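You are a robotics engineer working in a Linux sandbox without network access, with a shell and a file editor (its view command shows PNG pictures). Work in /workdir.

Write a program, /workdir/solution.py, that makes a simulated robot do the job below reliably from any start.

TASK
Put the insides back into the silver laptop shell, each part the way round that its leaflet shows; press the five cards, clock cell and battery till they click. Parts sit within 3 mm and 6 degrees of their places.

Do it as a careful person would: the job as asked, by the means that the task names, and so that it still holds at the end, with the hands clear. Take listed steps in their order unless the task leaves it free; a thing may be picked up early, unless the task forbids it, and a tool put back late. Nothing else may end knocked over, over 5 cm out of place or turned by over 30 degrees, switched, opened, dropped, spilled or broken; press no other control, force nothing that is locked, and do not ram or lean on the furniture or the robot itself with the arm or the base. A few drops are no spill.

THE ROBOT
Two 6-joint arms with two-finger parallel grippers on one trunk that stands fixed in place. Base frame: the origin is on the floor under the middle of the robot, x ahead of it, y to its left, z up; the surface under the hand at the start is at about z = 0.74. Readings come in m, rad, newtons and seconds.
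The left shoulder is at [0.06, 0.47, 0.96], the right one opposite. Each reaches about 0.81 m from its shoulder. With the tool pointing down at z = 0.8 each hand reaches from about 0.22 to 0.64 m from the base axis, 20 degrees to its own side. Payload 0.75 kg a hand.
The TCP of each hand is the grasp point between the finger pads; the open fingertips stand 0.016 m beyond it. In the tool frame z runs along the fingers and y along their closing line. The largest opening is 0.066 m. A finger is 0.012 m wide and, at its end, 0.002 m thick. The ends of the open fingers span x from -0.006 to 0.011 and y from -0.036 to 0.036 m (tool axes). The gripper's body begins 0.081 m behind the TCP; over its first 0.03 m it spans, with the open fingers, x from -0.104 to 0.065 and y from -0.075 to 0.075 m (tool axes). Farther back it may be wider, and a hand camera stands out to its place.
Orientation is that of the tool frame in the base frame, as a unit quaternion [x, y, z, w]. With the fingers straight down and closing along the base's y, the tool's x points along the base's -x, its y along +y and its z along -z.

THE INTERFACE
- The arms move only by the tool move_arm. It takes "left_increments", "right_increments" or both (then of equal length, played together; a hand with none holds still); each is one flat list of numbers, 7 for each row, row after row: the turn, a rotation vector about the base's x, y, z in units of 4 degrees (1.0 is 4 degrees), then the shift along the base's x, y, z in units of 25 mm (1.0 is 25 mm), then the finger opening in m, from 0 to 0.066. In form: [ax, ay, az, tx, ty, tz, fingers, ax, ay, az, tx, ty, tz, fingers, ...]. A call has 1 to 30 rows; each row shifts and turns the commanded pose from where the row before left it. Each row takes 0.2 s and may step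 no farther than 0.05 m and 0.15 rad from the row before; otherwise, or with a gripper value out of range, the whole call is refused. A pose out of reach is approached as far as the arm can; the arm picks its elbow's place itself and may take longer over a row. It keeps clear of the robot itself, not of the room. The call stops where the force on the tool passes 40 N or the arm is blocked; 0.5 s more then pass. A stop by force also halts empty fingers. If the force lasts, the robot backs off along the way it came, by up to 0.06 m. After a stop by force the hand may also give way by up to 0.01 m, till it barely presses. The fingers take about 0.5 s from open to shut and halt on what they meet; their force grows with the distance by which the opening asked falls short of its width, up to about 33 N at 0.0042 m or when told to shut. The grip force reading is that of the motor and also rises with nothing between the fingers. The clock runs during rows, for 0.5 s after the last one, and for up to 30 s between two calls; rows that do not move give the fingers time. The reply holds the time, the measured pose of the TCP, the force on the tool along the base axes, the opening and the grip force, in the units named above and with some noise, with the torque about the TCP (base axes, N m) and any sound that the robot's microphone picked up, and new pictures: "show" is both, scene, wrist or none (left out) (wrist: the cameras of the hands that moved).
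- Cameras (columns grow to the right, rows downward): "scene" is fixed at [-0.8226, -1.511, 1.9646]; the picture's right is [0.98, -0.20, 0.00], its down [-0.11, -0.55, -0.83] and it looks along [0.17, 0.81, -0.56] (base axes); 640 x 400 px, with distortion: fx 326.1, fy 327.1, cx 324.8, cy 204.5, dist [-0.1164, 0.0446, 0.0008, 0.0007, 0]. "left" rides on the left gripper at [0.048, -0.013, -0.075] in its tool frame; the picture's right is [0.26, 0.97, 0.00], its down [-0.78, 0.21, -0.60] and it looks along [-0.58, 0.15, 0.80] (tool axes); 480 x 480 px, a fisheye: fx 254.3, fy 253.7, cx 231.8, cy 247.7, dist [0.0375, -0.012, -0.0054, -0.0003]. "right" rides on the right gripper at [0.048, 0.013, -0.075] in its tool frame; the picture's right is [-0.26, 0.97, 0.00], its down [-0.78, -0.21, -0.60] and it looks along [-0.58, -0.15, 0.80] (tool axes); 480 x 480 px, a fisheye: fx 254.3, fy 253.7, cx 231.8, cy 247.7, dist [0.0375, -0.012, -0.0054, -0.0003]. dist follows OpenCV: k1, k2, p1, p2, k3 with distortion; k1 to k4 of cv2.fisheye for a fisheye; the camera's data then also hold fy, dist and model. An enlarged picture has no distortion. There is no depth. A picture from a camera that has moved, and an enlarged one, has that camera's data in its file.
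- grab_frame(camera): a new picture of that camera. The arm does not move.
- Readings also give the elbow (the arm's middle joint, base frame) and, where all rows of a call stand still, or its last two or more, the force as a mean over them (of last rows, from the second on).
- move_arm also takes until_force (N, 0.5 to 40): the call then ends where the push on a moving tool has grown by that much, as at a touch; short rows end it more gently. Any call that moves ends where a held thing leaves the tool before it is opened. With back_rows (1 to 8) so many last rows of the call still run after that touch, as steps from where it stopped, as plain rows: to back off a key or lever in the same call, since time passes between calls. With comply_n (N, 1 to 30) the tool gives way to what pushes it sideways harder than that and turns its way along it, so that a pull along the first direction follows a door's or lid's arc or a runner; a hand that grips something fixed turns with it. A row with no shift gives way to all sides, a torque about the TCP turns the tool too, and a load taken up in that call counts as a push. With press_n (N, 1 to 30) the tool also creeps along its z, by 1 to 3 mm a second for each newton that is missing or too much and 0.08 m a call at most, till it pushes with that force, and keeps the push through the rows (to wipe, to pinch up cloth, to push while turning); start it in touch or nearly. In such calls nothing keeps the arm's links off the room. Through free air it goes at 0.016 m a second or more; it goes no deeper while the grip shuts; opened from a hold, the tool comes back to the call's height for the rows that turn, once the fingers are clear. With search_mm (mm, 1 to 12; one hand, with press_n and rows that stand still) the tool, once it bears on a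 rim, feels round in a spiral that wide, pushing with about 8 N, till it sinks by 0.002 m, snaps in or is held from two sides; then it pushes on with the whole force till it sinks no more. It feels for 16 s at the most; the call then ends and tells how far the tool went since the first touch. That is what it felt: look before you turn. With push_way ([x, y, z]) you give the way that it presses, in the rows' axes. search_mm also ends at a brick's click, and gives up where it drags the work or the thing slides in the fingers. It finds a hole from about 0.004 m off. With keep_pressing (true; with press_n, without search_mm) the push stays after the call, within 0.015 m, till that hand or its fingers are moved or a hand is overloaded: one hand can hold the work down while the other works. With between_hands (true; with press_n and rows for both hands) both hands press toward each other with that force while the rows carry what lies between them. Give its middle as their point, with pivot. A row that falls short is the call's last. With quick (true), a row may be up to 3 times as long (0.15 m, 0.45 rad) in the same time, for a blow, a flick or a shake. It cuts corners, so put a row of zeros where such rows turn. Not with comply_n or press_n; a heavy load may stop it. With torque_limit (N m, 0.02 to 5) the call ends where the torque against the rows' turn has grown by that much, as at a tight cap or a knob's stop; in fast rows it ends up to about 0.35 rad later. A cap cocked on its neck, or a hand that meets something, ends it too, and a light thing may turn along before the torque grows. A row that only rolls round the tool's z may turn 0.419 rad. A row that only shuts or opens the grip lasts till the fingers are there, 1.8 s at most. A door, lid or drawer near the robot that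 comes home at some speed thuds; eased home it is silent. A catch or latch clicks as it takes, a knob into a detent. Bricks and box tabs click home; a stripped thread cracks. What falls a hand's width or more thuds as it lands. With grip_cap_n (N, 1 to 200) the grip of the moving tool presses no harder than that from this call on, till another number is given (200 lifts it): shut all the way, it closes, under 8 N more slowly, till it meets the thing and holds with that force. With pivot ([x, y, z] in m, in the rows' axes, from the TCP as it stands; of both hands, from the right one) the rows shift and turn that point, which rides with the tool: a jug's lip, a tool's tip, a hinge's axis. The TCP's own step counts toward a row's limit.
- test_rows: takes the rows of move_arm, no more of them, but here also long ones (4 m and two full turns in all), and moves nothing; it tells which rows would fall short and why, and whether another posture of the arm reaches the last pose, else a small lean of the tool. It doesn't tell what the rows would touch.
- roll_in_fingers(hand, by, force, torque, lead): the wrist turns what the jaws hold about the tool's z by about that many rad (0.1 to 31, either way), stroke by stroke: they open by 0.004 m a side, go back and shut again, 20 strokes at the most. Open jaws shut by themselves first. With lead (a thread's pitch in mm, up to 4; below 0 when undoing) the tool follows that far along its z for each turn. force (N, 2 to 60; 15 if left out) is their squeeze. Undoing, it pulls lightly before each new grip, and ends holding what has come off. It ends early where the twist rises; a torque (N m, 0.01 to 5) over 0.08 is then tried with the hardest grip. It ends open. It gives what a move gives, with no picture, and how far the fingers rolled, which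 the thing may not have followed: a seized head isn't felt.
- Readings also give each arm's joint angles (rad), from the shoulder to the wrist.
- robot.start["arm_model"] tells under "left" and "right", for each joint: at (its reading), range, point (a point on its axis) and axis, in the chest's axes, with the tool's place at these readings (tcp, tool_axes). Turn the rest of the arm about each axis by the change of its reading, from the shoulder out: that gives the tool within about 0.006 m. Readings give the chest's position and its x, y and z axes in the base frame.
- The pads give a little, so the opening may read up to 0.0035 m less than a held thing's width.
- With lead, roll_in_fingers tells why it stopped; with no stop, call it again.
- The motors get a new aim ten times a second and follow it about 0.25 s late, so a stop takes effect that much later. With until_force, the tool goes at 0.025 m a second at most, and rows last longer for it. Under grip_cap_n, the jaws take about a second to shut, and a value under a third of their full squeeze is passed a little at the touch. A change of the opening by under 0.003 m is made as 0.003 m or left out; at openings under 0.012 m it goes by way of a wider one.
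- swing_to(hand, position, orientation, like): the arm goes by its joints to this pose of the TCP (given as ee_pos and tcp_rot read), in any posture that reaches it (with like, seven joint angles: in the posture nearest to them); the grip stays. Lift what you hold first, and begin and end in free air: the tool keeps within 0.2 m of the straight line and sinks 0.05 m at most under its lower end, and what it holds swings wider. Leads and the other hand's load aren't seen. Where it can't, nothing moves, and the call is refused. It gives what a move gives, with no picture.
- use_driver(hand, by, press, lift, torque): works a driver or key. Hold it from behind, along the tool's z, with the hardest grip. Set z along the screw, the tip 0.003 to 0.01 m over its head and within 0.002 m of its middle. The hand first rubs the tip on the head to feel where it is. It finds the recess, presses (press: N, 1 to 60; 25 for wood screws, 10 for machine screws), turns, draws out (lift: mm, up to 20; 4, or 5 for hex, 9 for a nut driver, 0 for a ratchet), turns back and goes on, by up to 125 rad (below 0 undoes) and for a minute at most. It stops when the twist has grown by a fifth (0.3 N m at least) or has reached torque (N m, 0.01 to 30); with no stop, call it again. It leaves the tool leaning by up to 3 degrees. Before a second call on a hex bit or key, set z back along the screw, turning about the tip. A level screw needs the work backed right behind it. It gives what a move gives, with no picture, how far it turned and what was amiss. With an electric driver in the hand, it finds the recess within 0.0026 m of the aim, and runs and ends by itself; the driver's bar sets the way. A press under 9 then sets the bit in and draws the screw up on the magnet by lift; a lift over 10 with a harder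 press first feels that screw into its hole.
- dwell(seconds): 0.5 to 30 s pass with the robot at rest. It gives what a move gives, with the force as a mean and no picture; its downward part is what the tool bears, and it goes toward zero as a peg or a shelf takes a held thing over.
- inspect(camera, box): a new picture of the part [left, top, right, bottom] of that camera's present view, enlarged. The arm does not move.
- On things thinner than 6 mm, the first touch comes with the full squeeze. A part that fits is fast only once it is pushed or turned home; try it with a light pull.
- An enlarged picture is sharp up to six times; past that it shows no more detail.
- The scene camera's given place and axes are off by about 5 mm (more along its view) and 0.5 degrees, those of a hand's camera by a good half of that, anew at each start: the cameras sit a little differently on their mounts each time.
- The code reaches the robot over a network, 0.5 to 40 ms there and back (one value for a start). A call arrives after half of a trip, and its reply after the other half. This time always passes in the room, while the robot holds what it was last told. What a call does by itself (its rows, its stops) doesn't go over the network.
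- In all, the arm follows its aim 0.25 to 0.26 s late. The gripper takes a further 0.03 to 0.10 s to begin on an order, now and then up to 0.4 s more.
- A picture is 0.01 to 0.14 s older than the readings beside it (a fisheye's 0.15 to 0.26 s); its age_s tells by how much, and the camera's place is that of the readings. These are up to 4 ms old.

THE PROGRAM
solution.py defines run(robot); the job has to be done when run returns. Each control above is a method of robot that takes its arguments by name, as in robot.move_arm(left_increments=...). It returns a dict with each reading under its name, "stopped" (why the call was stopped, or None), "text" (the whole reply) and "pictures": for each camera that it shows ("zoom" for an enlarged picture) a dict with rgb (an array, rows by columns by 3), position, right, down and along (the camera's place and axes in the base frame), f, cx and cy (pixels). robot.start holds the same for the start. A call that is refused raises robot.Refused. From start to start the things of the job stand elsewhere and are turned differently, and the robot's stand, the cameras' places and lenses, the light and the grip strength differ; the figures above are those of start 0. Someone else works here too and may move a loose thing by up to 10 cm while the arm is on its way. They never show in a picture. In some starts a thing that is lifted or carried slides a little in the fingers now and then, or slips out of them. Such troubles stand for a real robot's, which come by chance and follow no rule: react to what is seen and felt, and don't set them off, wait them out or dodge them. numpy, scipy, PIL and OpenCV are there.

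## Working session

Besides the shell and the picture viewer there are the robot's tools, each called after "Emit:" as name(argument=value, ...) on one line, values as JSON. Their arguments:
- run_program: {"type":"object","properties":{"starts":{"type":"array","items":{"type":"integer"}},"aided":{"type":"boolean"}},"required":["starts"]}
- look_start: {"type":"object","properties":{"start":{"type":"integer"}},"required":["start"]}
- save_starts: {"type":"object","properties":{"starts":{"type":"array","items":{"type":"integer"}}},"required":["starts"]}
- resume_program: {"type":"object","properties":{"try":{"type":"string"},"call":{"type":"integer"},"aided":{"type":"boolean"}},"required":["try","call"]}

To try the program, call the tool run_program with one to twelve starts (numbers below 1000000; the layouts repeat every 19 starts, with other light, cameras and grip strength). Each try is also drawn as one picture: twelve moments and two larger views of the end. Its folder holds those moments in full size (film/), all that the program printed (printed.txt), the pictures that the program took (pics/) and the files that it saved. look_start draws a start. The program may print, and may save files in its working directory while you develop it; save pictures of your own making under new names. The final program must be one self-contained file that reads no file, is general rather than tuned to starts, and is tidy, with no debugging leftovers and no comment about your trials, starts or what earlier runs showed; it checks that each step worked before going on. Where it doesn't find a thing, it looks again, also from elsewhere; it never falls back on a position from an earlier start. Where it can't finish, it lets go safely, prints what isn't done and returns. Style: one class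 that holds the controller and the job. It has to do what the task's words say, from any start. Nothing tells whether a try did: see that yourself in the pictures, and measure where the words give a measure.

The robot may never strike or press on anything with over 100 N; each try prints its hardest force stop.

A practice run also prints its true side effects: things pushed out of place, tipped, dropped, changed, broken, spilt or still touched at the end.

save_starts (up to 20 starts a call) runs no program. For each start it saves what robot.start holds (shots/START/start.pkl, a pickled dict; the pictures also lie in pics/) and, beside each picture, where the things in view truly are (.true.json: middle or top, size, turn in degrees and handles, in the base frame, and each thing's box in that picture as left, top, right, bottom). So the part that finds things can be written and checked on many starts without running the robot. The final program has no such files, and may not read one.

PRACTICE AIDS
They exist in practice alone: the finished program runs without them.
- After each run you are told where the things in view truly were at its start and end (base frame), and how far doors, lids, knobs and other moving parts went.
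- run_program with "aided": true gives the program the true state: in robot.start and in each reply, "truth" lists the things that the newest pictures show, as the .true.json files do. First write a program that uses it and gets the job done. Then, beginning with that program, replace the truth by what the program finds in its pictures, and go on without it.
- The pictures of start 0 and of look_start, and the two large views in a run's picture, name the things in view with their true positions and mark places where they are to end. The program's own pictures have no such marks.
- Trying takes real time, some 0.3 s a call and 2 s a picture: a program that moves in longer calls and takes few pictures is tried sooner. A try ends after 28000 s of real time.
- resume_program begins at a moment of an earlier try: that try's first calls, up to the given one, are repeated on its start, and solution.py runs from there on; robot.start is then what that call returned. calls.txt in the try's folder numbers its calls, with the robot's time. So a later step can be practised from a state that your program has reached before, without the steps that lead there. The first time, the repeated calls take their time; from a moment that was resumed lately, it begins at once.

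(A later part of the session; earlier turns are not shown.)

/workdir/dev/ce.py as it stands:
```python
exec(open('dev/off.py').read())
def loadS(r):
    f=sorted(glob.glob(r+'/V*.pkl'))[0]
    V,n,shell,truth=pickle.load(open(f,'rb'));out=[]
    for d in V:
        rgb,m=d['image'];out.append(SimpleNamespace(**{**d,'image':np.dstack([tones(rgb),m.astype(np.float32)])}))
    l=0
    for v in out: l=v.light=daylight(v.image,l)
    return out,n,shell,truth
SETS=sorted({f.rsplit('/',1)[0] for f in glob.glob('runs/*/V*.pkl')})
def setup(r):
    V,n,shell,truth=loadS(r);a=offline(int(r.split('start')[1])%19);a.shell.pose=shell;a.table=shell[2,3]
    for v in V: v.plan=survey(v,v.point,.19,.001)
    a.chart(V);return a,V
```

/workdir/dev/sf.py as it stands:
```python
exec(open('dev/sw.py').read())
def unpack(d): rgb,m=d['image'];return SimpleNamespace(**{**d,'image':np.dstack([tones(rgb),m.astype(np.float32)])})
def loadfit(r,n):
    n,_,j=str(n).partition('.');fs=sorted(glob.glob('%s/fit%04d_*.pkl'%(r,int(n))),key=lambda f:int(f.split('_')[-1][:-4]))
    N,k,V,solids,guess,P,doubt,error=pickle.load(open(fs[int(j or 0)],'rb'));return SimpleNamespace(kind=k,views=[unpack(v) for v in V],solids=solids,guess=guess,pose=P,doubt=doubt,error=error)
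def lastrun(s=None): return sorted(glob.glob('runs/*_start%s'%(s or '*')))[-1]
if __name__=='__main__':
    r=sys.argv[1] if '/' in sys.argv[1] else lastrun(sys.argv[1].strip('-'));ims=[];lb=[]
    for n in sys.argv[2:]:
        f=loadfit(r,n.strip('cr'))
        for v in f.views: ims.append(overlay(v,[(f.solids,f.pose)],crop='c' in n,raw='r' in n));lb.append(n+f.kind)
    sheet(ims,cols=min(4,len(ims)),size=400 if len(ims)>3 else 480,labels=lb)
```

```bash
cd /workdir; cat src/q_handle.py
```

```text
    # Taking parts and putting them down.

    def middle(self, part, place=None):
        return apply(part.pose if place is None else place, UP * part.solids[0].high)

    def span(self, part):
        return .03 + 2 * norm(corners(part.solids)[:, :2]).max()

    def examine(self, part, wish=None):
        """Takes a close look at a part where it is thought to be; gives the view if it is there."""
        views = self.masked([self.look(self.middle(part), self.span(part) + .12 * bool(part.lying), wish=wish)], part)
        if part.lying and self.recognise(part.lying.kind, part.lying.pose, views, .012, refit).quality > .7:
            self.flatten(part, part.lying.pose)
        if 'cell' in part.kind:
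            (score, *centre, _), = circles(views[0], self.middle(part), .03, 1)
            if score < .65:
                return None
            part.pose = flat(*centre, part.pose[2, 3])
        found = self.recognise(part.kind, part.pose, views, .012 if part.kind in PLATES else .005, refit)
        if part.kind in FALLEN:
            there = found.quality > .6 and not face_up(views[0], self.recognise(FALLEN[part.kind], found.pose, views, .003))
        else:
            doubted = 'fallen ' + part.kind in FALLEN and part.kind in self.dropped
            there = face_up(views[0], found) if doubted else found.quality > .55
        if there:
            self.reshape(part, found.kind)
            self.update(part, found.pose)
            return views[0]

    def reshape(self, part, kind):
        part.kind, part.solids = kind, SHAPES[kind]

    def update(self, thing, place):
        """Notes a new pose of a thing, and of the parts that it holds."""
        change = place @ inverse(thing.pose)
        for member in self.assembly(thing):
            member.pose = squared(change @ member.pose)

    def glimpses(self, part):
        """Ever wider sets of views to seek a part in, beginning with none at all."""
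        if part.pose is not None:
            x, y = part.pose[:2, 3]
            yield []
            for size in (.22, .38) if part.kind in self.dropped and self.span(part) < .12 else (.38,):
                yield [self.overview(x, y, size)]
        yield self.sweep()

    def sight(self, part, views):
        return (not views or self.spot(part, views)) and self.examine(part)

    def salvage(self, part, views):
        """Seeks a part as lying on its back or side; if it does, takes one step toward righting it and says so."""
        kind = part.kind
        try:
            self.reshape(part, 'fallen ' + kind)
            if not self.sight(part, views):
                return False
            self.fetch(part)
            return True
        finally:
            self.reshape(part, kind)

    def locate(self, part, turns=6):
        """Finds a part: where it was last seen, else round about there, else anywhere on the table. Rights it if need be."""
        if part.lying and part.misses < 3 and (self.examine(part) or self.examine(part, (60, 10))):
            return
        if part.lying:
            self.flatten(part, part.lying.pose)
        for views in self.glimpses(part):
            if self.sight(part, views):
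                return
            if turns and part.kind in self.dropped and 'fallen ' + part.kind in FALLEN and self.salvage(part, views):
                return self.locate(part, turns - 1)
        part.pose = None
        self.dropped.add(part.kind)
        raise RuntimeError('it was not found')

    def pair_off(self, part):
        """Of two like parts that are both loose, gives each the place that is its own or, if they are alike, the nearer one."""
        twins = [other for other in self.parts if other.kind == part.kind and not other.placed and other.pose is not None]
        if len(twins) < 2:
            return
        if part.kind == 'hinge':
            swap = 0
            for wish in (0, 5), (70, 15), (-70, 15):
                for twin, sign in zip(twins, (1, -1)):
                    view = self.examine(twin, wish)
                    if view:
                        swap += sign * handedness(view, twin.pose)
                    else:
                        self.locate(twin)
                if abs(swap) > 4:
                    break
        else:
            first, second = ((twin.base.pose @ twin.home - twin.pose)[:2, 3] for twin in twins)
            apart = (twins[0].pose - twins[1].pose)[:2, 3]
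            swap = -apart @ (first - second + apart) * (part.kind == 'speaker')
        if swap > 0:
            twins[0].pose, twins[1].pose = twins[1].pose, twins[0].pose

    def follow_shell(self, point):
        """Measures the shell near a point; where it has moved far, finds it anew."""
        try:
            self.register(self.shell, self.look(point, .24))
        except RuntimeError:
            before = self.shell.pose
            view = self.look(before[:3, 3], .46)
            for _, x, y, yaw in search('shell', survey(view, view.point, .36, .003), 3):
                self.update(self.shell, flat(x, y, 0, wrap(2 * (yaw - yaw_of(before))) / 2) @ pose(UP * self.table, before[:3, :3]))
                with suppress(RuntimeError):
                    self.register(self.shell, view)
                    return
            self.update(self.shell, before)

    def register(self, base, view, without=None):
        """Measures the shell or the board, with all that it holds, afresh in a view; gives its pose as it appears there."""
        members, before = self.assembly(base, without), base.pose
        focus = before @ pose(apply(inverse(before), view.point) * (1, 1, 0))
        solids = [solid for member in members for solid in moved(member.solids, inverse(focus) @ member.pose)
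                  if solid.outline.min(0).max() < view.size and solid.outline.max(0).min() > -view.size]
        for error in (2 * MM, 8 * MM):
            found = fit(solids, focus, self.masked([view], *members), [error, error, .0015, .006, .006, 6 * error], 2 * error)
            if found.count > 25 and found.quality > (.4 if found.count > 150 and error < 3 * MM else .5):
                break
        else:
            raise RuntimeError('the %s is not where it was' % base.kind)
        change = inverse(focus) @ found.pose
        self.update(self.shell, focus @ flat(*change[:2, 3], 0, yaw_of(change)) @ inverse(focus) @ self.shell.pose)
        return found.pose @ inverse(focus) @ before

    def pinch(self, hand, part):
        self.play(hand, [], opening=0, wait=1, grip_cap_n=HANDLING[part.kind].squeeze)
        return self.reading[hand + '_finger_gap']

    def measure_hold(self, hand, again=False):
        """Looks how the held part lies in the fingers. Once that is known, it can only have slid between the pads."""
        hold, tip, error = self.held[hand], self.tip(hand), .002 if again else .003
        guess, solids, trust = tip @ hold.place, hold.part.solids, np.ones(6)
        view = self.snapshot(hand, self.middle(hold.part, guess), self.span(hold.part))
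        if hold.part.kind == 'hinge':
            view, solids, trust[2:] = hide(view, [apply(guess, corners([solid])) for solid in solids[3:]]), solids[:3], .3
        doubt, closing = doubts(hold.part.kind, error, error, .08, .08), np.square(hold.place[1, :3])
        if again:
            doubt = doubt * np.sqrt(np.abs(np.r_[1 - closing, closing])) + .3 * MM * np.repeat([1, 2 / self.span(hold.part)], 3)
        found = (fit if hold.part.lying else refit)(solids, guess, [view], doubt * trust, 2 * error)
        score = 1.2 * found.quality * found.count
        for tilt in (0, .1, -.1, .2, -.2) if found.quality < .7 and not hold.part.lying else ():
            slid = fit(solids, tip @ pose(UP * 2 * MM, turn([0, tilt, 0])) @ hold.place, [view], doubt, 2 * error)
            if slid.quality > .55 and slid.quality * slid.count > score:
                found, score = slid, slid.quality * slid.count
        change = difference(found.pose, guess)
        if found.quality > (.33 if norm(change[:3]) < 2.5 * MM and norm(change[3:]) < 5 * DEG else .45):
            hold.place, hold.seen = inverse(tip) @ found.pose, True
        elif not hold.part.lying:
            raise RuntimeError('it is not in the fingers as it should be')

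    def pick(self, part, leg):
        hand = leg.hand
        gaps = np.minimum(leg.width + MM * np.array([14, 10, 7, 5, 3.5]), WIDEST)
        rooms = clearance(apply(part.pose @ leg.tip, np.array([gripper(gap) for gap in gaps])) + UP * 2 * MM, self.things(part), 1.5 * MM)
        opening = AROUND_PLATE if part.lying else max(gaps[rooms.argmax()], .012)
        depth = min(corners(part.solids)[:, 2].max() - leg.tip[2, 3], .014)
        self.travel(hand, shifted(part.pose @ leg.tip, UP * (depth + .014)), opening=opening, wait=3)
        view = self.snapshot(hand, self.middle(part), self.span(part))
        found = refit(part.solids, part.pose, self.masked([view], part), doubts(part.kind, .003, .002, .02, .04))
        if found.quality > (.35 if part.lying else .5):
            self.update(part, found.pose)
        elif not leg.rough:
            raise RuntimeError('it has moved')
        goal = part.pose @ leg.tip
        touch = self.hover(hand, shifted(goal, UP * max(depth + .003, .006)))
        stop = -2.5 * MM * min(2, part.misses + (part.kind in (*CARDS, *FALLEN) and part.pose[2, 3] < self.table + PEDESTAL - 3 * MM))
        height = self.lower(hand, goal, stop, depth if opening < leg.width + .006 else -2 * MM, touch)
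        if not stop - MM < height < 2.5 * MM:
            self.hop(hand, goal, 3 * MM)
            self.lower(hand, goal, stop, -2 * MM, touch)
        gap = self.pinch(hand, part)
        least = min(pinch[3] for pinch in PINCHES[part.kind]) * MM if leg.rough else leg.width
        if not max(.002, least - .008) < gap < leg.width + .005:
            part.misses += 1
            self.release(hand, opening)
            raise RuntimeError('the fingers missed it')
        part.misses = 0
        place = inverse(self.tip(hand)) @ part.pose
        place[1, 3] = inverse(leg.tip)[1, 3]
        self.held[hand], part.placed = SimpleNamespace(part=part, place=place, width=min(leg.width, gap + .0035), seen=False), False

    def lose(self, hand):
        hold, self.held[hand] = self.held[hand], None
        place = self.tip(hand) @ hold.place
        hold.part.pose = flat(*place[:2, 3], self.surface(place[:3, 3], hold.part), yaw_of(place))
        self.dropped.add(hold.part.kind)
        raise RuntimeError('it slipped out of the fingers')

    def release(self, hand, opening=None):
        """Opens the fingers a little and draws them up. A plate on edge is left to settle between them, then given a wide berth."""
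        hold, self.held[hand] = self.held[hand], None
        if hold:
            hold.part.pose = self.tip(hand) @ hold.place
        self.play(hand, [], opening=opening or max(hold.width + .0035, .012), wait=2, grip_cap_n=200)
        if hold and hold.part.lying:
            self.play(hand, [], wait=3)
            self.play(hand, [], opening=AROUND_PLATE, wait=3)
        tip = self.tip(hand)
        self.move(hand, shifted(tip, UP * .006), pace=.002)
        self.move(hand, self.raised(hand, self.tip(hand), tip[2, 3] + .03), pace=.01)

    def put_down(self, hand, place):
        hold, height = self.held[hand], .016
        part = hold.part
        self.travel(hand, shifted(place @ inverse(hold.place), UP * .026), wait=3)
        with suppress(RuntimeError):
            if hold.seen:
                self.measure_hold(hand, again=True)
                height = .005
        self.lower(hand, place, -.01, 0, self.hover(hand, shifted(place @ inverse(hold.place), UP * height)))
        self.release(hand)
        if part.lying:
            part.pose = flat(*part.pose[:2, 3], place[2, 3], yaw_of(part.pose))

    def tip_over(self, hand):
        """Turns the held part on toward its proper side and lets go of it as low as the hand can get over free mat."""
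        hold, start = self.held[hand], self.tip(hand)
        turned = pose(rotation=tool_axes(0, (76 if 'jack' in hold.part.kind else 112) * DEG - np.arcsin(start[2, 0])))
        turned[2, 3] = max(.013 - apply(turned, BODY)[:, 2].min(), .003 - self.bulk(hand, turned)[:, 2].min())
        places = self.free_places(hold.part)
        places = places[places[:, 2, 3] < self.table + .002]
        tips = places @ turned
        costs = (self.strain(hand, flat(0, 0, .01) @ tips, True) + 5 * norm((tips - start)[:, :3, 3])
                 - 150 * clearance(places[:, None, :3, 3] - UP * .1, self.things(), self.span(hold.part) / 2 + .02))
        best = next((index for index in np.argsort(costs)[:np.isfinite(costs).sum()]
                     if clearance(self.bulk(hand, tips[index:index + 1]), self.things())[0] > .008), None)
        if best is None:
            raise RuntimeError('there is no room to turn it over')
        self.travel(hand, shifted(tips[best], UP * .008))
        self.move(hand, tips[best], pace=.002, wait=2)
        self.release(hand, hold.width + .014)
        hold.part.pose = flat(*hold.part.pose[:2, 3], self.table, yaw_of(places[best]))

    def dab(self, hand, goal, height, touch):
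        """As long as the held part rests on a rim, sets it down again on a widening spiral; gives the height reached."""
        hold, top = self.held[hand], height
        handling, overhang = HANDLING[hold.part.kind], -apply(inverse(hold.place), gripper(hold.width))[:, 2].min()
        depth = handling.rim - handling.drop
        for count in range(1, 13):
            if height < max(handling.drop + .35 * depth, overhang + .9 * MM) or height < top - .7 * depth:
                break
            spot = nudged(goal, .3 * MM * np.sqrt(count) * np.array([np.cos(2.4 * count), np.sin(2.4 * count), 0, 0, 0, 0]))
            self.hop(hand, spot, 3.5 * MM)
            top, height = max(top, height), self.lower(hand, spot, -.004, height, touch)
        return height

    def rub(self, hand, goal):
        """Rubs a long part round on its rim, more firmly with each round, so that one end after the other drops in."""
        ring = np.array([turn(UP * angle)[0] for angle in np.arange(20) * np.pi / 10] + [np.zeros(3)] * 3)
        for force in (.7, 1.4, 2.1, 2.8):
            miss, _ = self.steering(hand, goal)
            if miss[2] > -2.5 * MM:
                break
            tip = shifted(self.tip(hand), (*miss[:2], 0))
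            path = [self.solve(hand, shifted(tip, 1.5 * MM * ray)) for ray in ring]
            self.play(hand, path, push=force * np.cross(ring, UP) - 2 * UP, free=False)

    def insert(self, hand, home):
        """Brings the held part over its place, lines the two up by sight and feels it in."""
        hold = self.held[hand]
        part, handling = hold.part, HANDLING[hold.part.kind]
        target, part.clicks = part.base.pose @ home, self.clicks
        self.travel(hand, shifted(target @ inverse(hold.place), UP * .026), wait=3)
        self.measure_hold(hand, again=True)
        view = self.snapshot(hand, target[:3, 3], max(self.span(part) + .04, .13))
        view = hide(view, [apply(self.tip(hand) @ hold.place, corners([solid])) for solid in part.solids])
        goal = self.register(part.base, view) @ home
        touch = self.hover(hand, shifted(goal @ inverse(hold.place), UP * (handling.rim + 4.5 * MM)))
        height = self.lower(hand, goal, -.004, handling.rim, touch)
        if part.kind == 'battery':
            self.rub(hand, goal)
        elif self.dab(hand, goal, height, touch) > .8 * handling.rim and part.kind == 'hinge':
            raise RuntimeError('it does not go on to its pins')
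        if part.lying:
            self.lay_down(hand)
        else:
            self.release(hand)

    def inspect(self, part):
        """Looks at a part and at what it sits on; tells whether it is in its place.
        A small part that will not click takes two views to show its height and tilt."""
        views, miss = [], inverse(part.base.pose @ part.home) @ part.pose
        play = 2 if part.kind == 'battery' else 1.25 if part.placed else 1
        seats = [flat(0, 0, 0, yaw * DEG) for yaw in EQUAL_TURNS.get(part.kind, [0])]
        seat = min(seats, key=lambda seat: abs(yaw_of(inverse(seat) @ miss)))
        for wish in None, (90, 20):
            view = self.look(self.middle(part), self.span(part) + .03, wish=wish)
            local = self.register(part.base, view, part)
            views += self.masked([view], part)
            views[-1].camera = inverse(local @ part.home) @ view.camera
            fits = [method(part.solids, guess, views, doubts(part.kind, .003, .003, .08, .08), .005)
                    for method, guess in ((fit, seat), (refit, miss))]
            found = max(fits, key=lambda found: found.quality * found.count)
            miss = found.pose if found.quality > .5 else miss
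            askew = abs(yaw_of(inverse(seat) @ miss)) * (part.kind != 'cell')
            height = (apply(miss, corners(part.solids)) - corners(part.solids))[:, 2].max()
            part.placed = (found.quality > .6 and norm(miss[:2, 3]) < 2.2 * MM * play and askew < 4 * DEG * play
                           and (height < 3.2 * MM * play or part.kind == 'battery'))
            if part.placed and part.kind in (*CLICKING, *PLATES, 'board') or found.quality > .75 and norm(miss[:2, 3]) > 4 * MM:
                break
        self.update(part, part.base.pose @ part.home @ (flat(*miss[:2, 3], 0, yaw_of(miss)) if part.placed else miss))
        return part.placed

    def loose(self, without):
        return [part for part in self.parts if part is not without and not part.placed and part.pose is not None]

    def put_aside(self, part, point):
        self.locate(part)
        if part.kind not in PINCHES:
            raise RuntimeError('the %s is in its way' % part.kind)
        self.fetch(part, point)

    def make_room(self, part):
        """Puts aside the loose part that lies nearest to one that is hemmed in."""
        point = part.pose[:3, 3]
        others = [other for other in self.loose(part) if other.kind in PINCHES and norm(other.pose[:3, 3] - point) < ROOM]
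        if not others:
            raise RuntimeError('there is no way to bring it to its place')
        self.put_aside(min(others, key=lambda other: norm(other.pose[:3, 3] - point)), point)

    def clear_place(self, part):
        """Puts aside the loose parts that lie where one belongs."""
        own = part.lying or part
        home = part.base.pose @ own.home
        for other in self.loose(part):
            if clearance(apply(home, footprint(own.solids))[None] - UP * .02, [other])[0] < -2 * MM:
                self.put_aside(other, home[:3, 3])

    def fetch(self, part, away=None):
        """One leg of a part's way. A grip with which that does not work out is shunned from then on."""
        leg = self.plan(part, away)
        if not leg:
            if away is not None:
                raise RuntimeError('the %s is in its way' % part.kind)
            return self.make_room(part)
        part.shunned.append(leg.tip)
        self.pick(part, leg)
        if self.deliver(part, leg, away):
            part.shunned.pop()

    def deliver(self, part, leg, away):
        """Puts the held part in its place or, failing that, somewhere better; tells whether it got there."""
        hand, hold = leg.hand, self.held[leg.hand]
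        if leg.towed:
            self.move(hand, *flat(0, 0, .004) @ self.tow_path(part, leg.relay) @ inverse(hold.place), pace=.008)
            self.release(hand)
            return True
        self.move(hand, shifted(self.tip(hand), UP * .02), pace=.005)
        if part.kind in FALLEN and leg.relay is None:
            self.tip_over(hand)
            return True
        if not leg.rough and part.kind not in FALLEN:
            self.measure_hold(hand)
            options = ways(part.kind, [shifted(inverse(hold.place), UP * .9 * MM)], [hold.width], [0])
            leg = self.route(part, options, np.where(np.array(HANDS) == hand, 0, np.inf)[:, None], away)
        if np.isfinite(leg.cost) and leg.relay is None:
            self.insert(hand, leg.home)
            return self.inspect(part)
        self.put_down(hand, part.pose if leg.relay is None else leg.relay)
        return leg.relay is not None

    def press(self, part):
        """Presses a part down with the shut fingers, harder and harder, until it clicks."""
        options = [part.pose @ pose(UP * corners(part.solids)[:, 2].max(), tool_axes(heading * DEG, lean * DEG))
                   for heading in range(0, 360, 30) for lean in range(-18, 49, 6)]
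        tips = np.array([shifted(tip, UP * abs(tip[2, 0]) * 5 * MM) for tip in options])
        free = clearance(apply(tips, gripper(0)), self.things(part)) > 2 * MM
        costs = np.array([self.strain(hand, tips) + 4 * tips[:, 2, 0] ** 2 + np.where(free, 0, np.inf) for hand in HANDS])
        if not np.isfinite(costs).any():
            raise RuntimeError('it cannot be reached to press it')
        hand, tip = HANDS[costs.argmin() // len(tips)], tips[costs.argmin() % len(tips)]
        self.travel(hand, shifted(tip, UP * .02), opening=0, grip_cap_n=10)
        self.hover(hand, shifted(tip, UP * .003))
        for force in (8, 13, 19, 25, 30):
            stopped = self.send(hand, [self.aim[hand]] * 8, dict(press_n=force, push_way=[0, 0, -1]))
            part.clicked = self.clicks > part.clicks
            if stopped or part.clicked:
                break
        self.move(hand, shifted(self.tip(hand), UP * .02), pace=.005)
        if not part.clicked:
            raise RuntimeError('it did not click')
```

```bash
cd /workdir; cat src/r_plates.py; cat dev/dbg.py dev/job.py dev/full1.py dev/mk.sh; cat dev/up3.py
```

```text
    # The caddy and the drive.

    def easiest(self, part, paths, costs, gap, margin):
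        """Out of some paths for the fingertips, the easiest that an arm can follow without touching other things."""
        totals = []
        for hand in HANDS:
            smooth = np.abs(np.diff(self.solve(hand, paths), axis=1)).max((1, 2)) < 1.2
            totals.append(np.where(smooth, self.strain(hand, paths).mean(1) + costs, np.inf))
        for index in np.argsort(totals, axis=None)[:np.isfinite(totals).sum()]:
            hand, choice = divmod(index, len(paths))
            if clearance(apply(paths[choice], gripper(gap)), self.things(part), margin).min() >= margin:
                return SimpleNamespace(hand=HANDS[hand], choice=choice, path=paths[choice], cost=totals[hand][choice], gap=gap)

    def floor_plan(self, part):
        """A function that tells how far points x + i y lie from other things, and one that tells how far from the mat's edge."""
        step, maps = .002, np.zeros((2, 900, 900), np.uint8)
        for thing in self.things(part):
            for solid in thing.solids:
                cv2.fillConvexPoly(maps[0], np.int32(np.rint((apply(thing.pose, level(solid, 0))[:, :2] + (0, .9)) / step)), 1)
        cv2.fillConvexPoly(maps[1], np.int32((self.mat + (0, .9)) / step), 1)
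        maps = [cv2.distanceTransform(mask, cv2.DIST_L2, 5) * step for mask in (1 - maps[0], maps[1])]
        return [lambda points, image=image: image[tuple(np.clip(np.rint(np.array([points.imag + .9, points.real]) / step), 0, 899).astype(int))]
                for image in maps]

    def berths(self, part):
        """Poses along the shell's rim where a plate can be tipped up, each with the easiest way to do that."""
        (length, _, _), (paths, costs), found = PLATES[part.kind], levers(part.kind, 15), []
        paths = np.concatenate([flat(-.006, 0, 0) @ paths[:, :1], paths], 1)
        for side, (out, along) in enumerate([(.185, .1225), (.1225, .185)] * 2):
            for across in np.arange(.004 - along, along - .004, .012):
                place, grip = (self.shell.pose @ flat(0, 0, 0, side * np.pi / 2) @ flat(-out - length / 2, y, 0)
                               for y in (across, np.clip(across, .028 - along, along - .028)))
                tries = sum(norm((place - tried)[:3, 3]) < .04 for kind, tried in self.tried_berths if kind == part.kind)
                if tries < 3 and clearance(apply(place, footprint(part.solids))[None], self.things(part, *self.assembly(self.shell)))[0] > .004:
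                    way = self.easiest(part, grip @ paths, costs, WIDEST, 1.5 * MM)
                    if way:
                        way.place, way.grip, way.cost = place, grip, way.cost + 4 * max(0, abs(across) + .06 - along) / .06
                        found.append(way)
        return found

    def pushing(self, part, side, places, heights):
        """The easiest way, if any, to push a plate toward a side, through poses that are turned to that side."""
        length, _, gap = halves(part.kind, side)
        rears = np.array([places[0] @ flat(-.005, 0, 0), *places]) @ flat(-length, 0, 0)
        for shut in (False, True)[:1 + (norm(rears[-1, :3, 3] - rears[0, :3, 3]) < .09)]:
            tips, costs = pushers(part.kind, heights, shut)
            way = self.easiest(part, rears @ tips[:, None], costs, 0 if shut else gap, .6 * MM)
            if way:
                way.places = places
                return way

    def next_push(self, part, berths):
        """The first of the fewest steady pushes that take a plate to a berth, from a search over places scattered on the mat."""
        room, inland = self.floor_plan(part)
        outline = np.concatenate([np.linspace(a, b, 8, endpoint=False) for a, b in pairwise(
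            np.array([(1, 1), (-1, 1), (-1, -1), (1, -1), (1, 1)]) * PLATES[part.kind][:2] / 2 @ (1, 1j))])
        known = np.array([(complex(*place[:2, 3]), yaw_of(place)) for place in (part.pose, *(berth.place for berth in berths))])
        random = np.random.default_rng(0).random((3, 90000))
        nodes = np.c_[.15 + .55 * random[0] + 1.4j * (random[1] - .5), 2 * np.pi * random[2]]
        edge = .3 * PLATES[part.kind][0]
        nodes = nodes[inland(nodes[:, 0]) > edge]
        for point in outline:
            nodes = nodes[room(nodes[:, 0] + np.exp(1j * nodes[:, 1]) * point) > .007]
        detour = np.abs(nodes[:, 0] - known[0, 0]) + np.abs(nodes[:, :1] - known[1:, 0]).min(1)
        nodes = np.vstack([known, nodes[np.argsort(detour * random[0, :len(nodes)] ** .3)[:2000]]])
        ends = np.array([berth.cost / 3 for berth in berths])
        remaining = np.r_[0, ends, 1 + (3 * np.abs(nodes[len(known):, :1] - known[1:, 0]) + ends).min(1)]
        brink = 100 * np.maximum(0, STAND + .03 + .5 * PLATES[part.kind][0] - nodes[:, 0].real)

        tips = np.concatenate([pushers(part.kind, (4.5,), shut)[0] for shut in (False, True)])
        places = level_poses(nodes[:, 0], np.exp(1j * nodes[:, 1]), self.table)[:, None]
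        able = np.array([np.hstack([self.allowed(hand, places @ flat(0, 0, 0, side * np.pi / 2) @ flat(-halves(part.kind, side)[0], 0, 0) @ tips)
                                    for hand in HANDS]) for side in range(4)])
        queue, firsts, waiting = [(0, 0, 0, 0)], [None] * len(nodes), np.ones(len(nodes), bool)
        while queue:
            _, cost, here, before = heappop(queue)
            if not waiting[here]:
                continue
            way, angle = twist(nodes[before], nodes[here])
            side, across, _ = thrust(part.kind, way, angle)
            positions, headings = glide(nodes[before], way, angle, np.linspace(0, 1, int(abs(way) / .012) + 2))
            push = here and self.pushing(part, side, level_poses(positions, headings * 1j ** side, self.table) @ flat(0, across, 0), (4.5, 7))
            if push is None:
                continue
            firsts[here], waiting[here] = firsts[before] or push, False
            if 0 < here < len(known):
                return firsts[here]
            way, angle = twist(nodes[here], nodes)
            side, across, slip = thrust(part.kind, way, angle)
            totals = cost + 1 + 3 * np.abs(way) + .5 * slip ** 2 + brink
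            near = np.flatnonzero((slip < 1) & (np.abs(way) < .2) & waiting)
            near = near[(able[side[near], here] & able[side[near], near]).any(1)]
            positions, headings = glide(nodes[here], way[near], angle[near], np.linspace(0, 1, 11))
            rooms = room(positions[..., None] + headings[..., None] * outline).min(2)
            free = ((rooms >= np.minimum(np.linspace(rooms[:, 0], rooms[:, -1], 11).T - .002, .005)).all(1) & (rooms[:, 1:-2] > 0).all(1)
                    & (inland(positions) >= np.minimum(inland(positions[:, :1]), .9 * edge)).all(1))
            for index in near[free]:
                heappush(queue, (totals[index] + remaining[index], totals[index], index, here))

    def shove(self, part, way):
        hand, first, places = way.hand, way.path[0], way.places
        self.travel(hand, shifted(first, UP * .025), opening=way.gap, grip_cap_n=200)
        touch = self.hover(hand, shifted(first, UP * .012))
        if self.lower(hand, first, 0, -1, touch) > 3 * MM:
            self.withdraw(hand)
            raise RuntimeError('the fingers met something beside it')
        self.move(hand, *way.path[1:], pace=.007, push=.7 * places[len(places) // 2, :3, 0], free=False)
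        reached = places[norm(way.path[1:, :3, 3] - self.tip(hand)[:3, 3]).argmin()]
        self.withdraw(hand, -.004 * reached[:3, 0])
        self.update(part, reached @ inverse(places[0]) @ part.pose)

    def withdraw(self, hand, back=(0, 0, 0)):
        tip = shifted(self.tip(hand), back)
        self.move(hand, shifted(tip, UP * .004), self.raised(hand, tip, tip[2, 3] + .03), pace=.006)

    def stand_up(self, part, berth):
        """Presses a plate against the shell with one finger's pad, harder with each try, and tips it up on to its foot.
        The foot wedges the shell aside by about half the plate's thickness."""
        hand, ahead, (length, _, thickness) = berth.hand, berth.place[:3, 0], PLATES[part.kind]
        vigour = min(1.4, 1 + .2 * sum(kind == part.kind for kind, _ in self.tried_berths))
        self.tried_berths.append((part.kind, berth.place))
        path = berth.grip @ levers(part.kind, 2)[0][berth.choice]
        offset = (part.pose - berth.place)[:3, 3] * (1, 1, 0)
        path = flat(*(offset - ahead * (offset @ ahead))) @ path
        first = shifted(path[0], ahead * (offset @ ahead - .006))
        self.travel(hand, shifted(first, UP * .025), opening=WIDEST, grip_cap_n=200)
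        self.lower(hand, first, 0, -1, self.hover(hand, shifted(first, UP * .012)))
        self.move(hand, path[0], pace=.003, push=2 * ahead, free=False, wait=2)
        miss = (self.tip(hand) - path[0])[:3, 3]
        if abs(miss @ ahead) > .007:
            self.withdraw(hand, -.004 * ahead)
            raise RuntimeError('it does not lie against the shell')
        angles = np.radians(np.arange(2, 91, 2))[:, None]
        along, onward = ahead * np.cos(angles) - UP * np.sin(angles), ahead * np.sin(angles) + UP * np.cos(angles)
        push = along * np.interp(angles, np.radians([0, 60, 80, 90]), [3.5, 6, 5, 2]) + onward * np.cos(angles)
        rim = self.surface(apply(berth.place, (length / 2 + MM, 0, 0)), part) - self.table
        overhang = np.maximum(0, thickness * np.sin(angles) - rim * np.abs(np.tan(angles)))
        yielding = vigour * thickness * np.interp(angles, np.radians([50, 90]), [0, .55])
        shifts = miss * (1, 1, 0) + ahead * (overhang + yielding)
        self.play(hand, [self.solve(hand, shifted(*step)) for step in zip(path[1:], shifts)], push=vigour * push, free=False, wait=2)
        self.move(hand, shifted(self.tip(hand), UP * .012), pace=.002)
        self.withdraw(hand)
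        kind, lying = part.kind, flat(*offset) @ berth.place
        part.lying = SimpleNamespace(kind=kind, solids=part.solids, home=part.home, pose=lying)
        self.reshape(part, 'upright ' + kind)
        part.home = part.home @ flat(-SHORT[kind], 0, 0) @ tipped(kind, SLANT) @ upright(kind)
        part.pose = shifted(lying, -ahead * (offset @ ahead + thickness)) @ tipped(kind, np.pi / 2) @ upright(kind)
        before = self.shell.pose
        self.follow_shell(part.pose[:3, 3] + .1 * ahead)
        part.pose = self.shell.pose @ inverse(before) @ part.pose

    def flatten(self, part, place):
        vars(part).update(vars(part.lying), pose=place, lying=None, misses=0)

    def lay_down(self, hand):
        """With a plate's foot on the ground, lets its other end down on the lower finger and draws that out from under it."""
        hold, tip, gap = self.held[hand], self.tip(hand), .05
        part, kind = hold.part, hold.part.lying.kind
        place = tip @ hold.place @ inverse(upright(kind)) @ inverse(tipped(kind, SLANT))
        place = flat(*place[:2, 3], self.table + .004, yaw_of(place)) @ flat(min(SHORT[kind], .006), 0, 0)
        paths, costs = [], []
        for side, lean, last in product(SIDES, (0, 15, -15, 30), np.arange(2, 22, 1.5)):
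            axes = turn([0, SLANT - np.pi / 2, 0]) @ tool_axes(side * np.pi / 2, lean * DEG)
            under = turn([0, SLANT, 0]) @ (.013, 0, gap / 2)
            way = [pose(apply(tipped(kind, angle), (-PLATES[kind][0] / 2, 0, 0)) + under, axes) for angle in np.radians(np.linspace(26, last, 5))]
            paths.append(place @ np.array(way + [shifted(way[-1], (-out, 0, 0)) for out in (.008, .016, .024)]))
            costs.append(last / 3 + 4 * norm(turn_vector(paths[-1][0, :3, :3] @ tip[:3, :3].T)))
        costs = np.where(np.isfinite(self.strain(hand, np.array(paths)).sum(1)), costs, np.inf)
        room = [cost if np.isinf(cost) else cost + 5e3 * (.0015 - clearance(apply(path, gripper(gap)), self.things(), .0015).min())
                for cost, path in zip(costs, paths)]
        self.held[hand] = None
        self.flatten(part, place)
        self.play(hand, [], opening=gap, wait=3, grip_cap_n=200)
        self.move(hand, *paths[np.argmin(room)], pace=.004)
        self.withdraw(hand)

    def nudge(self, part):
        """Pushes a plate that lies on or near its place toward it, from the side where it stands out most."""
        home, best = part.base.pose @ part.home, []
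        if abs(yaw_of(inverse(home) @ part.pose)) > 30 * DEG:
            raise RuntimeError('it lies across the shell')
        for side in range(4):
            frame, (length, width, _) = flat(0, 0, 0, side * np.pi / 2), halves(part.kind, side)
            rear = apply(inverse(home @ frame) @ part.pose @ frame, [(-length, -width, 0), (-length, width, 0)])
            out, across, height = -length - rear[:, 0].min(), rear[:, 1].mean(), max(0, rear[:, 2].mean())
            best.append((min(out, .003) + height / 2, side, home @ frame @ [flat(x, across, height) for x in np.linspace(-out, .002, 5)]))
        way = self.pushing(part, *max(best)[1:], (3, 4, 5, 6, 7, 8))
        if not way:
            raise RuntimeError('the fingers have no room to push it home')
        self.shove(part, way)

    def coax(self, part):
        """One step for a plate that lies flat."""
        if np.all(np.abs(apply(inverse(self.shell.pose), part.pose[:3, 3])[:2]) < (.185, .1225)):
            if part.misses > 2:
                raise RuntimeError('it is stuck short of its place')
            before = inverse(self.shell.pose) @ part.pose
            self.nudge(part)
            self.inspect(part)
            part.misses = part.misses + 1 if norm((inverse(self.shell.pose) @ part.pose - before)[:3, 3]) < MM else 0
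            return
        berths = self.berths(part)
        way = None
        for berth in berths:
            miss = inverse(berth.place) @ part.pose
            if miss[0, 3] > -.015 and abs(miss[1, 3]) < .007 and abs(yaw_of(miss)) < 6 * DEG:
                return self.stand_up(part, berth)
            if miss[0, 3] > -.035 and abs(miss[1, 3]) < .007 and abs(yaw_of(miss)) < 20 * DEG:
                way = self.pushing(part, 0, np.array([part.pose, *self.tow_path(part, berth.place)]), (4.5, 7))
        way = way or berths and self.next_push(part, berths)
        return self.shove(part, way) if way else self.make_room(part)

import pickle,time,os,sys,traceback
np.set_printoptions(precision=1,suppress=True,linewidth=220)
LOG=open('log.txt','w');VIEWS=[];NC=[0];VERB=[0];LOC=[0];LIMIT=[1800,700];LAST=[0];REC=[0]
def log(*a): print(NC[0],*a,file=LOG,flush=True)
def pack(v):
    d=dict(vars(v));d.pop('plan',0);d['image']=(np.clip(np.exp(v.image[...,:3])-14+.5,0,255).astype(np.uint8),v.image[...,3]>.5);return d
class Spy:
    def __init__(s,r): s.r=r;s.start=r.start;s.Refused=r.Refused;s.truth=[]
    def __getattr__(s,k):
        def f(**kw):
            if NC[0]>LIMIT[0] or time.process_time()>LIMIT[1]: print('WATCHDOG');raise KeyboardInterrupt
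            NC[0]+=1;o=getattr(s.r,k)(**kw);s.truth=o.get('truth') or s.truth
            if o.get('stopped'): log('   STOPPED',o['stopped'])
            for l in o['text'].split('\n'):
                if l.strip() and not l.startswith(('clock','left_','right_','chest ','left joints','right joints','stopped','stops so')) and k not in('inspect','grab_frame'): log('   TEXT',l[:300])
            return o
        return f
def d6(d): return '[%.1f %.1f %.1f | %.1f %.1f %.1f]'%(*d[:3]*1e3,*d[3:]/DEG)
_fit=fit;QUIET=[0]
def fit(solids,guess,views,doubt,error=4*MM):
    f=LAST[0]=_fit(solids,guess,views,doubt,error)
    if not QUIET[0]:
        k=([k for k,s in SHAPES.items() if len(s)==len(solids) and s[0].high==solids[0].high and np.allclose(np.ptp(s[0].outline,axis=0),np.ptp(solids[0].outline,axis=0))]+['?'])[0]
        log('     fit',k,'q%.2f n%d'%(f.quality,f.count),d6(difference(inverse(guess)@f.pose,np.eye(4))),'z%.1f'%(f.pose[2,3]*1e3-740))
        pickle.dump((NC[0],k,[pack(v) for v in views],solids,guess,f.pose,doubt,error),open('fit%04d_%d.pkl'%(NC[0],len(VIEWS)),'wb'));VIEWS.append(0)
    return f
_marking=marking
def marking(view,solid,place):
    m=_marking(view,solid,place);log('   marking %.2f'%m,solid.colour);pickle.dump((NC[0],'mark',[pack(view)],[solid],place,place,0,0),open('mark%04d.pkl'%NC[0],'wb'));return m
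def trace(a,name,show=None,quiet=False):
    f=getattr(a,name)
    def g(*x,**k):
        log(' >',name,*[getattr(v,'kind',v) for v in x if isinstance(v,str) or hasattr(v,'kind')]) if not show else 0
        QUIET[0]+=quiet
        try: r=f(*x,**k)
        except RuntimeError as e: log('  SETBACK in',name,e);raise
        finally: QUIET[0]-=quiet
        if show and show(r,*x): log('  ',name,show(r,*x))
        return r
    setattr(a,name,g)
def save(a,tag):
    pickle.dump(({k:v for k,v in vars(a).items() if k not in('robot','reading','troubles') and not callable(v)},NC[0]),open('state%04d.pkl'%NC[0],'wb'));log('STATE',tag,'t=%.0f cpu=%.0f'%(a.reading['clock'],time.process_time()))
def begin(robot,state=None):
    spy=Spy(robot)
    if state:
        d,n=pickle.load(open('/workdir/runs/'+state,'rb'));NC[0]=n
        a=LaptopAssembler(SimpleNamespace(Refused=robot.Refused,start=pickle.load(open('/workdir/shots/0/start.pkl','rb'))));vars(a).update(d);a.robot=spy;a.reading=robot.start
    else: a=LaptopAssembler(spy)
    for p in a.parts: p.solids=SHAPES[p.kind]
    for n in('calibrate','sweep','spot'): trace(a,n,quiet=True)
    for n in('pick','insert','put_down','stand_up','lay_down','nudge','review','follow_shell','tip_over'): trace(a,n)
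    ch=a.chart
    a.chart=lambda V:(pickle.dump(([pack(v) for v in V],NC[0],a.shell.pose,spy.truth),open('V%04d.pkl'%NC[0],'wb')),ch(V))
    lo=a.locate
    def locate(p,*x):
        save(a,p.kind);QUIET[0]+=p.kind not in('hinge','upright caddy','upright drive')
        try: lo(p,*x)
        except RuntimeError as e: log('  SETBACK in locate',e);raise
        finally: QUIET[0]=0
        log('  at',d6(difference(p.pose,flat(0,0,.74))),*[(t['centre'],t['yaw'],t['tilt']) for t in spy.truth if p.kind.split()[-1] in t['name']])
    a.locate=locate
    trace(a,'shove',lambda r,p,w:'%s %.1f to %s'%(w.hand,norm((w.places[-1]-w.places[0])[:3,3])*1e3,d6(difference(p.pose,flat(0,0,.74)))))
    trace(a,'make_room')
    trace(a,'examine',lambda r,p,*x:'%s %s q%.2f %s %s'%(p.kind,bool(r),REC[0].quality,d6(difference(REC[0].pose,flat(0,0,.74))),[(t['centre'],t['yaw'],t['tilt']) for t in spy.truth if p.kind.split()[-1] in t['name']]) if not r or a.dropped&{p.kind.split()[-1]} else '')
    trace(a,'recognise',lambda r,*x:REC.__setitem__(0,r) or '')
    lg=a.let_go
    a.let_go=lambda:(log('LETGO',traceback.format_exc().strip().split('\n')[-1][:200]),lg())
    trace(a,'route',lambda r,p,*x:'%s c%.1f %s w%.0f tip%s lean%.0f %s'%(p.kind,r.cost,r.hand,r.width*1e3,r.tip[:3,3]*1e3,np.degrees(np.arcsin(r.tip[2,0])),'' if r.relay is None else 'RELAY %s %s'%(d6(difference(r.relay,flat(0,0,.74))),'TOW' if r.towed else 'ROUGH' if r.rough else '')))
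    trace(a,'pinch',lambda r,h,p:'gap %.1f F %.1f'%(r*1e3,a.reading[h+'_finger_force']))
    trace(a,'lower',lambda r,h,g,*x:'h %.1f miss %s bear %.1f/%.1f'%(r*1e3,a.steering(h,g)[0]*1e3,a.bearing(h),x[-1]))
    st=a.steering;last=[0]
    def steering(h,g):
        r=st(h,g)
        if VERB[0] and last[0]!=NC[0]: last[0]=NC[0];log('       .',r[0]*1e3,'%.1f'%a.bearing(h))
        return r
    a.steering=steering
    trace(a,'hop',lambda r,h,g,*x:'miss %s'%(a.steering(h,g)[0]*1e3))
    trace(a,'press',lambda r,p:'%s %s'%(p.kind,p.clicked))
    trace(a,'inspect',lambda r,p:'%s %s %s'%(p.kind,r,d6(difference(LAST[0].pose,np.eye(4)))+d6(difference(inverse(p.base.pose@p.home)@p.pose,np.eye(4)))))
    trace(a,'register',lambda r,*x:LOC.__setitem__(0,r) or '')
    return a
def report(a):
    save(a,'end');print('t=%.0f'%a.reading['clock'],'NOT DONE:',[(p.kind,p.trouble) for p in a.parts if not a.done(p)])
def job(a,parts):
    for p in parts:
        if p.kind=='caddy' and FRESH[0]: a.sweep()
        if not a.done(p): a.work_on(p)
    report(a)
FRESH=[1]
def run(robot):
    a=begin(robot)
    try: a.run()
    except KeyboardInterrupt: pass
    report(a)
cd /workdir; cat src/[a-z]_*.py "$@" > solution.py; python3 -m py_compile solution.py && wc -l solution.py
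__name__='x';exec(open('dev/sf.py').read())
import time,collections
cases=pickle.load(open('/tmp/upcases.pkl','rb'))
S0=box(0, 0, 13, 125.5, 0, 126, 'steel') + box(0, 0, 13.5, 128, 126, 128.7, 'black')
S1=box(0, 0, 13, 125.5, 0, 126, 'steel') + box(0, 0, 13.2, 128, 126, 128.7, 'black')+box(-.1,18.1,4,13.2,128.7,128.7,'grey')
def button(v,P):
    xs=np.arange(-.012,.012,2e-4);ys=np.arange(-.06,.06,2e-4)
    im=rectified(v,P@flat(0,0,.1287),xs,ys)[...,1]
    T=np.zeros((86,40),np.float32);T[10:76,10:30]=1
    m=cv2.matchTemplate(im,T,cv2.TM_CCOEFF_NORMED);r,c=np.unravel_index(m.argmax(),m.shape)
    return m.max(),(xs[c]+19.5*2e-4)*1e3,(ys[r]+42.5*2e-4)*1e3-18.1
def top(S,z):
    T=flat(0,0,z);M=moved(S,inverse(T))
    def f(g,V,d,e):
        r=fit(M,g@T,V,d,e);r.pose=r.pose@inverse(T);return r
    return f
variants={'old':top(S0,0),'button':top(S1,0),'top':top(S1,.1287),'only':top(S1[1:],.1287)}
res=collections.defaultdict(list)
for r,n,ctx,V,g,P,doubt,error in cases:
    V=[unpack(v) for v in V];s,bx,by=button(V[0],P)
    if s<.6: print('skip',r,n,ctx,'%.2f'%s);continue
    for dy in (0,4,-4,8,-8):
        g2=g@flat(0,(by+(inverse(g)@P)[1,3]*1e3+dy)*1e-3,0)
        for k,f in variants.items():
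            o=f(g2,V,doubt,error);s,x,y=button(V[0],o.pose);res[ctx,k].append((abs(dy),abs(x),abs(y),o.quality,o.count))
for (ctx,k),a in sorted(res.items()):
    a=np.array(a);print('%-8s%-7s'%(ctx,k),len(a)//5,*['| dy%d ok%3.0f%% x%.1f y%.1f q%.2f n%d'%(d,100*(b[:,2]<1).mean(),*np.median(b[:,1:],0)) for d in (0,4,8) for b in [a[a[:,0]==d]]],'qbad %.2f'%np.median(a[a[:,2]>2,3]))
```

```bash
cd /workdir; cp -r src src_062; cat dev/sub.py; cat dev/up2.py; cat dev/mo.py; ls -la /tmp/upcases.pkl; ls runs | tail -20
```

```text
def sub(p,*pairs):
    s=open(p).read()
    for a,b in zip(pairs[::2],pairs[1::2]):
        assert a in s,(p,a)
        s=s.replace(a,b)
    open(p,'w').write(s)
__name__='x';exec(open('dev/sf.py').read())
import re,time
cases=[]
for r in sorted(glob.glob('runs/062_*')+glob.glob('runs/05[6-9]_*')+glob.glob('runs/061_start[02]')):
    L=open(r+'/log.txt').read().split('\n');last=None;ctx='examine';seen=0
    for i,l in enumerate(L):
        if 'STATE' in l: ctx='examine'
        if '> pick' in l: ctx='pick'
        if 'pinch' in l: ctx='hold'
        if '> insert' in l: ctx='slant'
        if '> put_down' in l: ctx='put'
        if 'fit upright drive' in l and int(l.split()[0])!=last and seen<8:
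            last=int(l.split()[0]);seen+=1
            for fn in sorted(glob.glob('%s/fit%04d_*.pkl'%(r,last)),key=lambda f:int(f.split('_')[-1][:-4])):
                N,k,V,solids,guess,P,doubt,error=pickle.load(open(fn,'rb'))
                if k=='upright drive': cases.append((r[5:],last,ctx,V,guess,P,doubt,error));break
pickle.dump(cases,open('/tmp/upcases.pkl','wb'));print(len(cases))
# mosaic of sweeps with the charted clutter: python3 dev/mo.py runs/X/V0080.pkl ...
exec(open('dev/ce.py').read())
def loadF(f):
    V,n,shell,truth=pickle.load(open(f,'rb'));out=[]
    for d in V:
        rgb,m=d['image'];out.append(SimpleNamespace(**{**d,'image':np.dstack([tones(rgb),m.astype(np.float32)])}))
    l=0
    for v in out: l=v.light=daylight(v.image,l)
    return out,n,shell,truth
def mos(V,step=.0015,x1=1.0):
    X,Y=np.meshgrid(np.arange(x1,.12,-step),np.arange(.8,-.72,-step),indexing='ij');P=np.dstack([X,Y,0*X+.748]);best=np.full(X.shape,-9.);out=np.zeros(X.shape+(3,),np.uint8)
    for v in V:
        im=sample(v.image,project(v,P));r=unit(P-v.camera[:3,3]);s=np.where(im[...,3]>.99,-r[...,2],-10);m=s>best;best[m]=s[m];out[m]=np.clip(np.exp(im[m][:,:3])-14,0,255)
    return out
if __name__=='__main__':
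    ims=[]
    for f in sys.argv[1:]:
        V,n,shell,truth=loadF(f);a=offline(0);a.shell.pose=shell;a.table=shell[2,3];a.chart(V);im=mos(V)
        px=lambda p:np.int32(np.c_[(.8-p[:,1])/.0015,(1.0-p[:,0])/.0015])
        for t in a.clutter:
            for s in t.solids[:1]+t.solids[-1:]: cv2.polylines(im,[px(s.outline)],True,(255,0,0),1)
        cv2.polylines(im,[px(a.mat[:,0])],True,(0,255,0),1);cv2.putText(im,f,(5,15),0,.5,(255,0,255));ims.append(im)
    cols=2 if len(ims)>2 else 1
    while len(ims)%cols: ims.append(0*ims[0])
    cv2.imwrite('/tmp/a.png',np.vstack([np.hstack(ims[i:i+cols]) for i in range(0,len(ims),cols)])[...,::-1])
def restore(run,n):
    st=[s for s in sorted(glob.glob(run+'/state*.pkl')) if int(s[-8:-4])<=n][-1]
    a=offline(0);d,_=pickle.load(open(st,'rb'));vars(a).update(d)
    a.shell.solids=SHAPES['shell']
    for t in a.clutter+a.bare+[p.lying for p in a.parts if p.lying]:
        for s in t.solids: s.bounds=s.outline.min(0),s.outline.max(0)
    for p in a.parts: p.solids=SHAPES[p.kind];vars(p).setdefault('shunned',[]);vars(p).setdefault('misses',0)
    return a
-rw-r--r-- 1 agent agent 151360363 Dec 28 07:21 /tmp/upcases.pkl
059_start40
060_start0
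060_start19
060_start2
060_start21
060_start38
060_start40
061_start0
061_start19
061_start2
061_start21
061_start38
061_start40
062_start45
062_start46
062_start49
062_start50
062_start56
062_start57
062_start59
```

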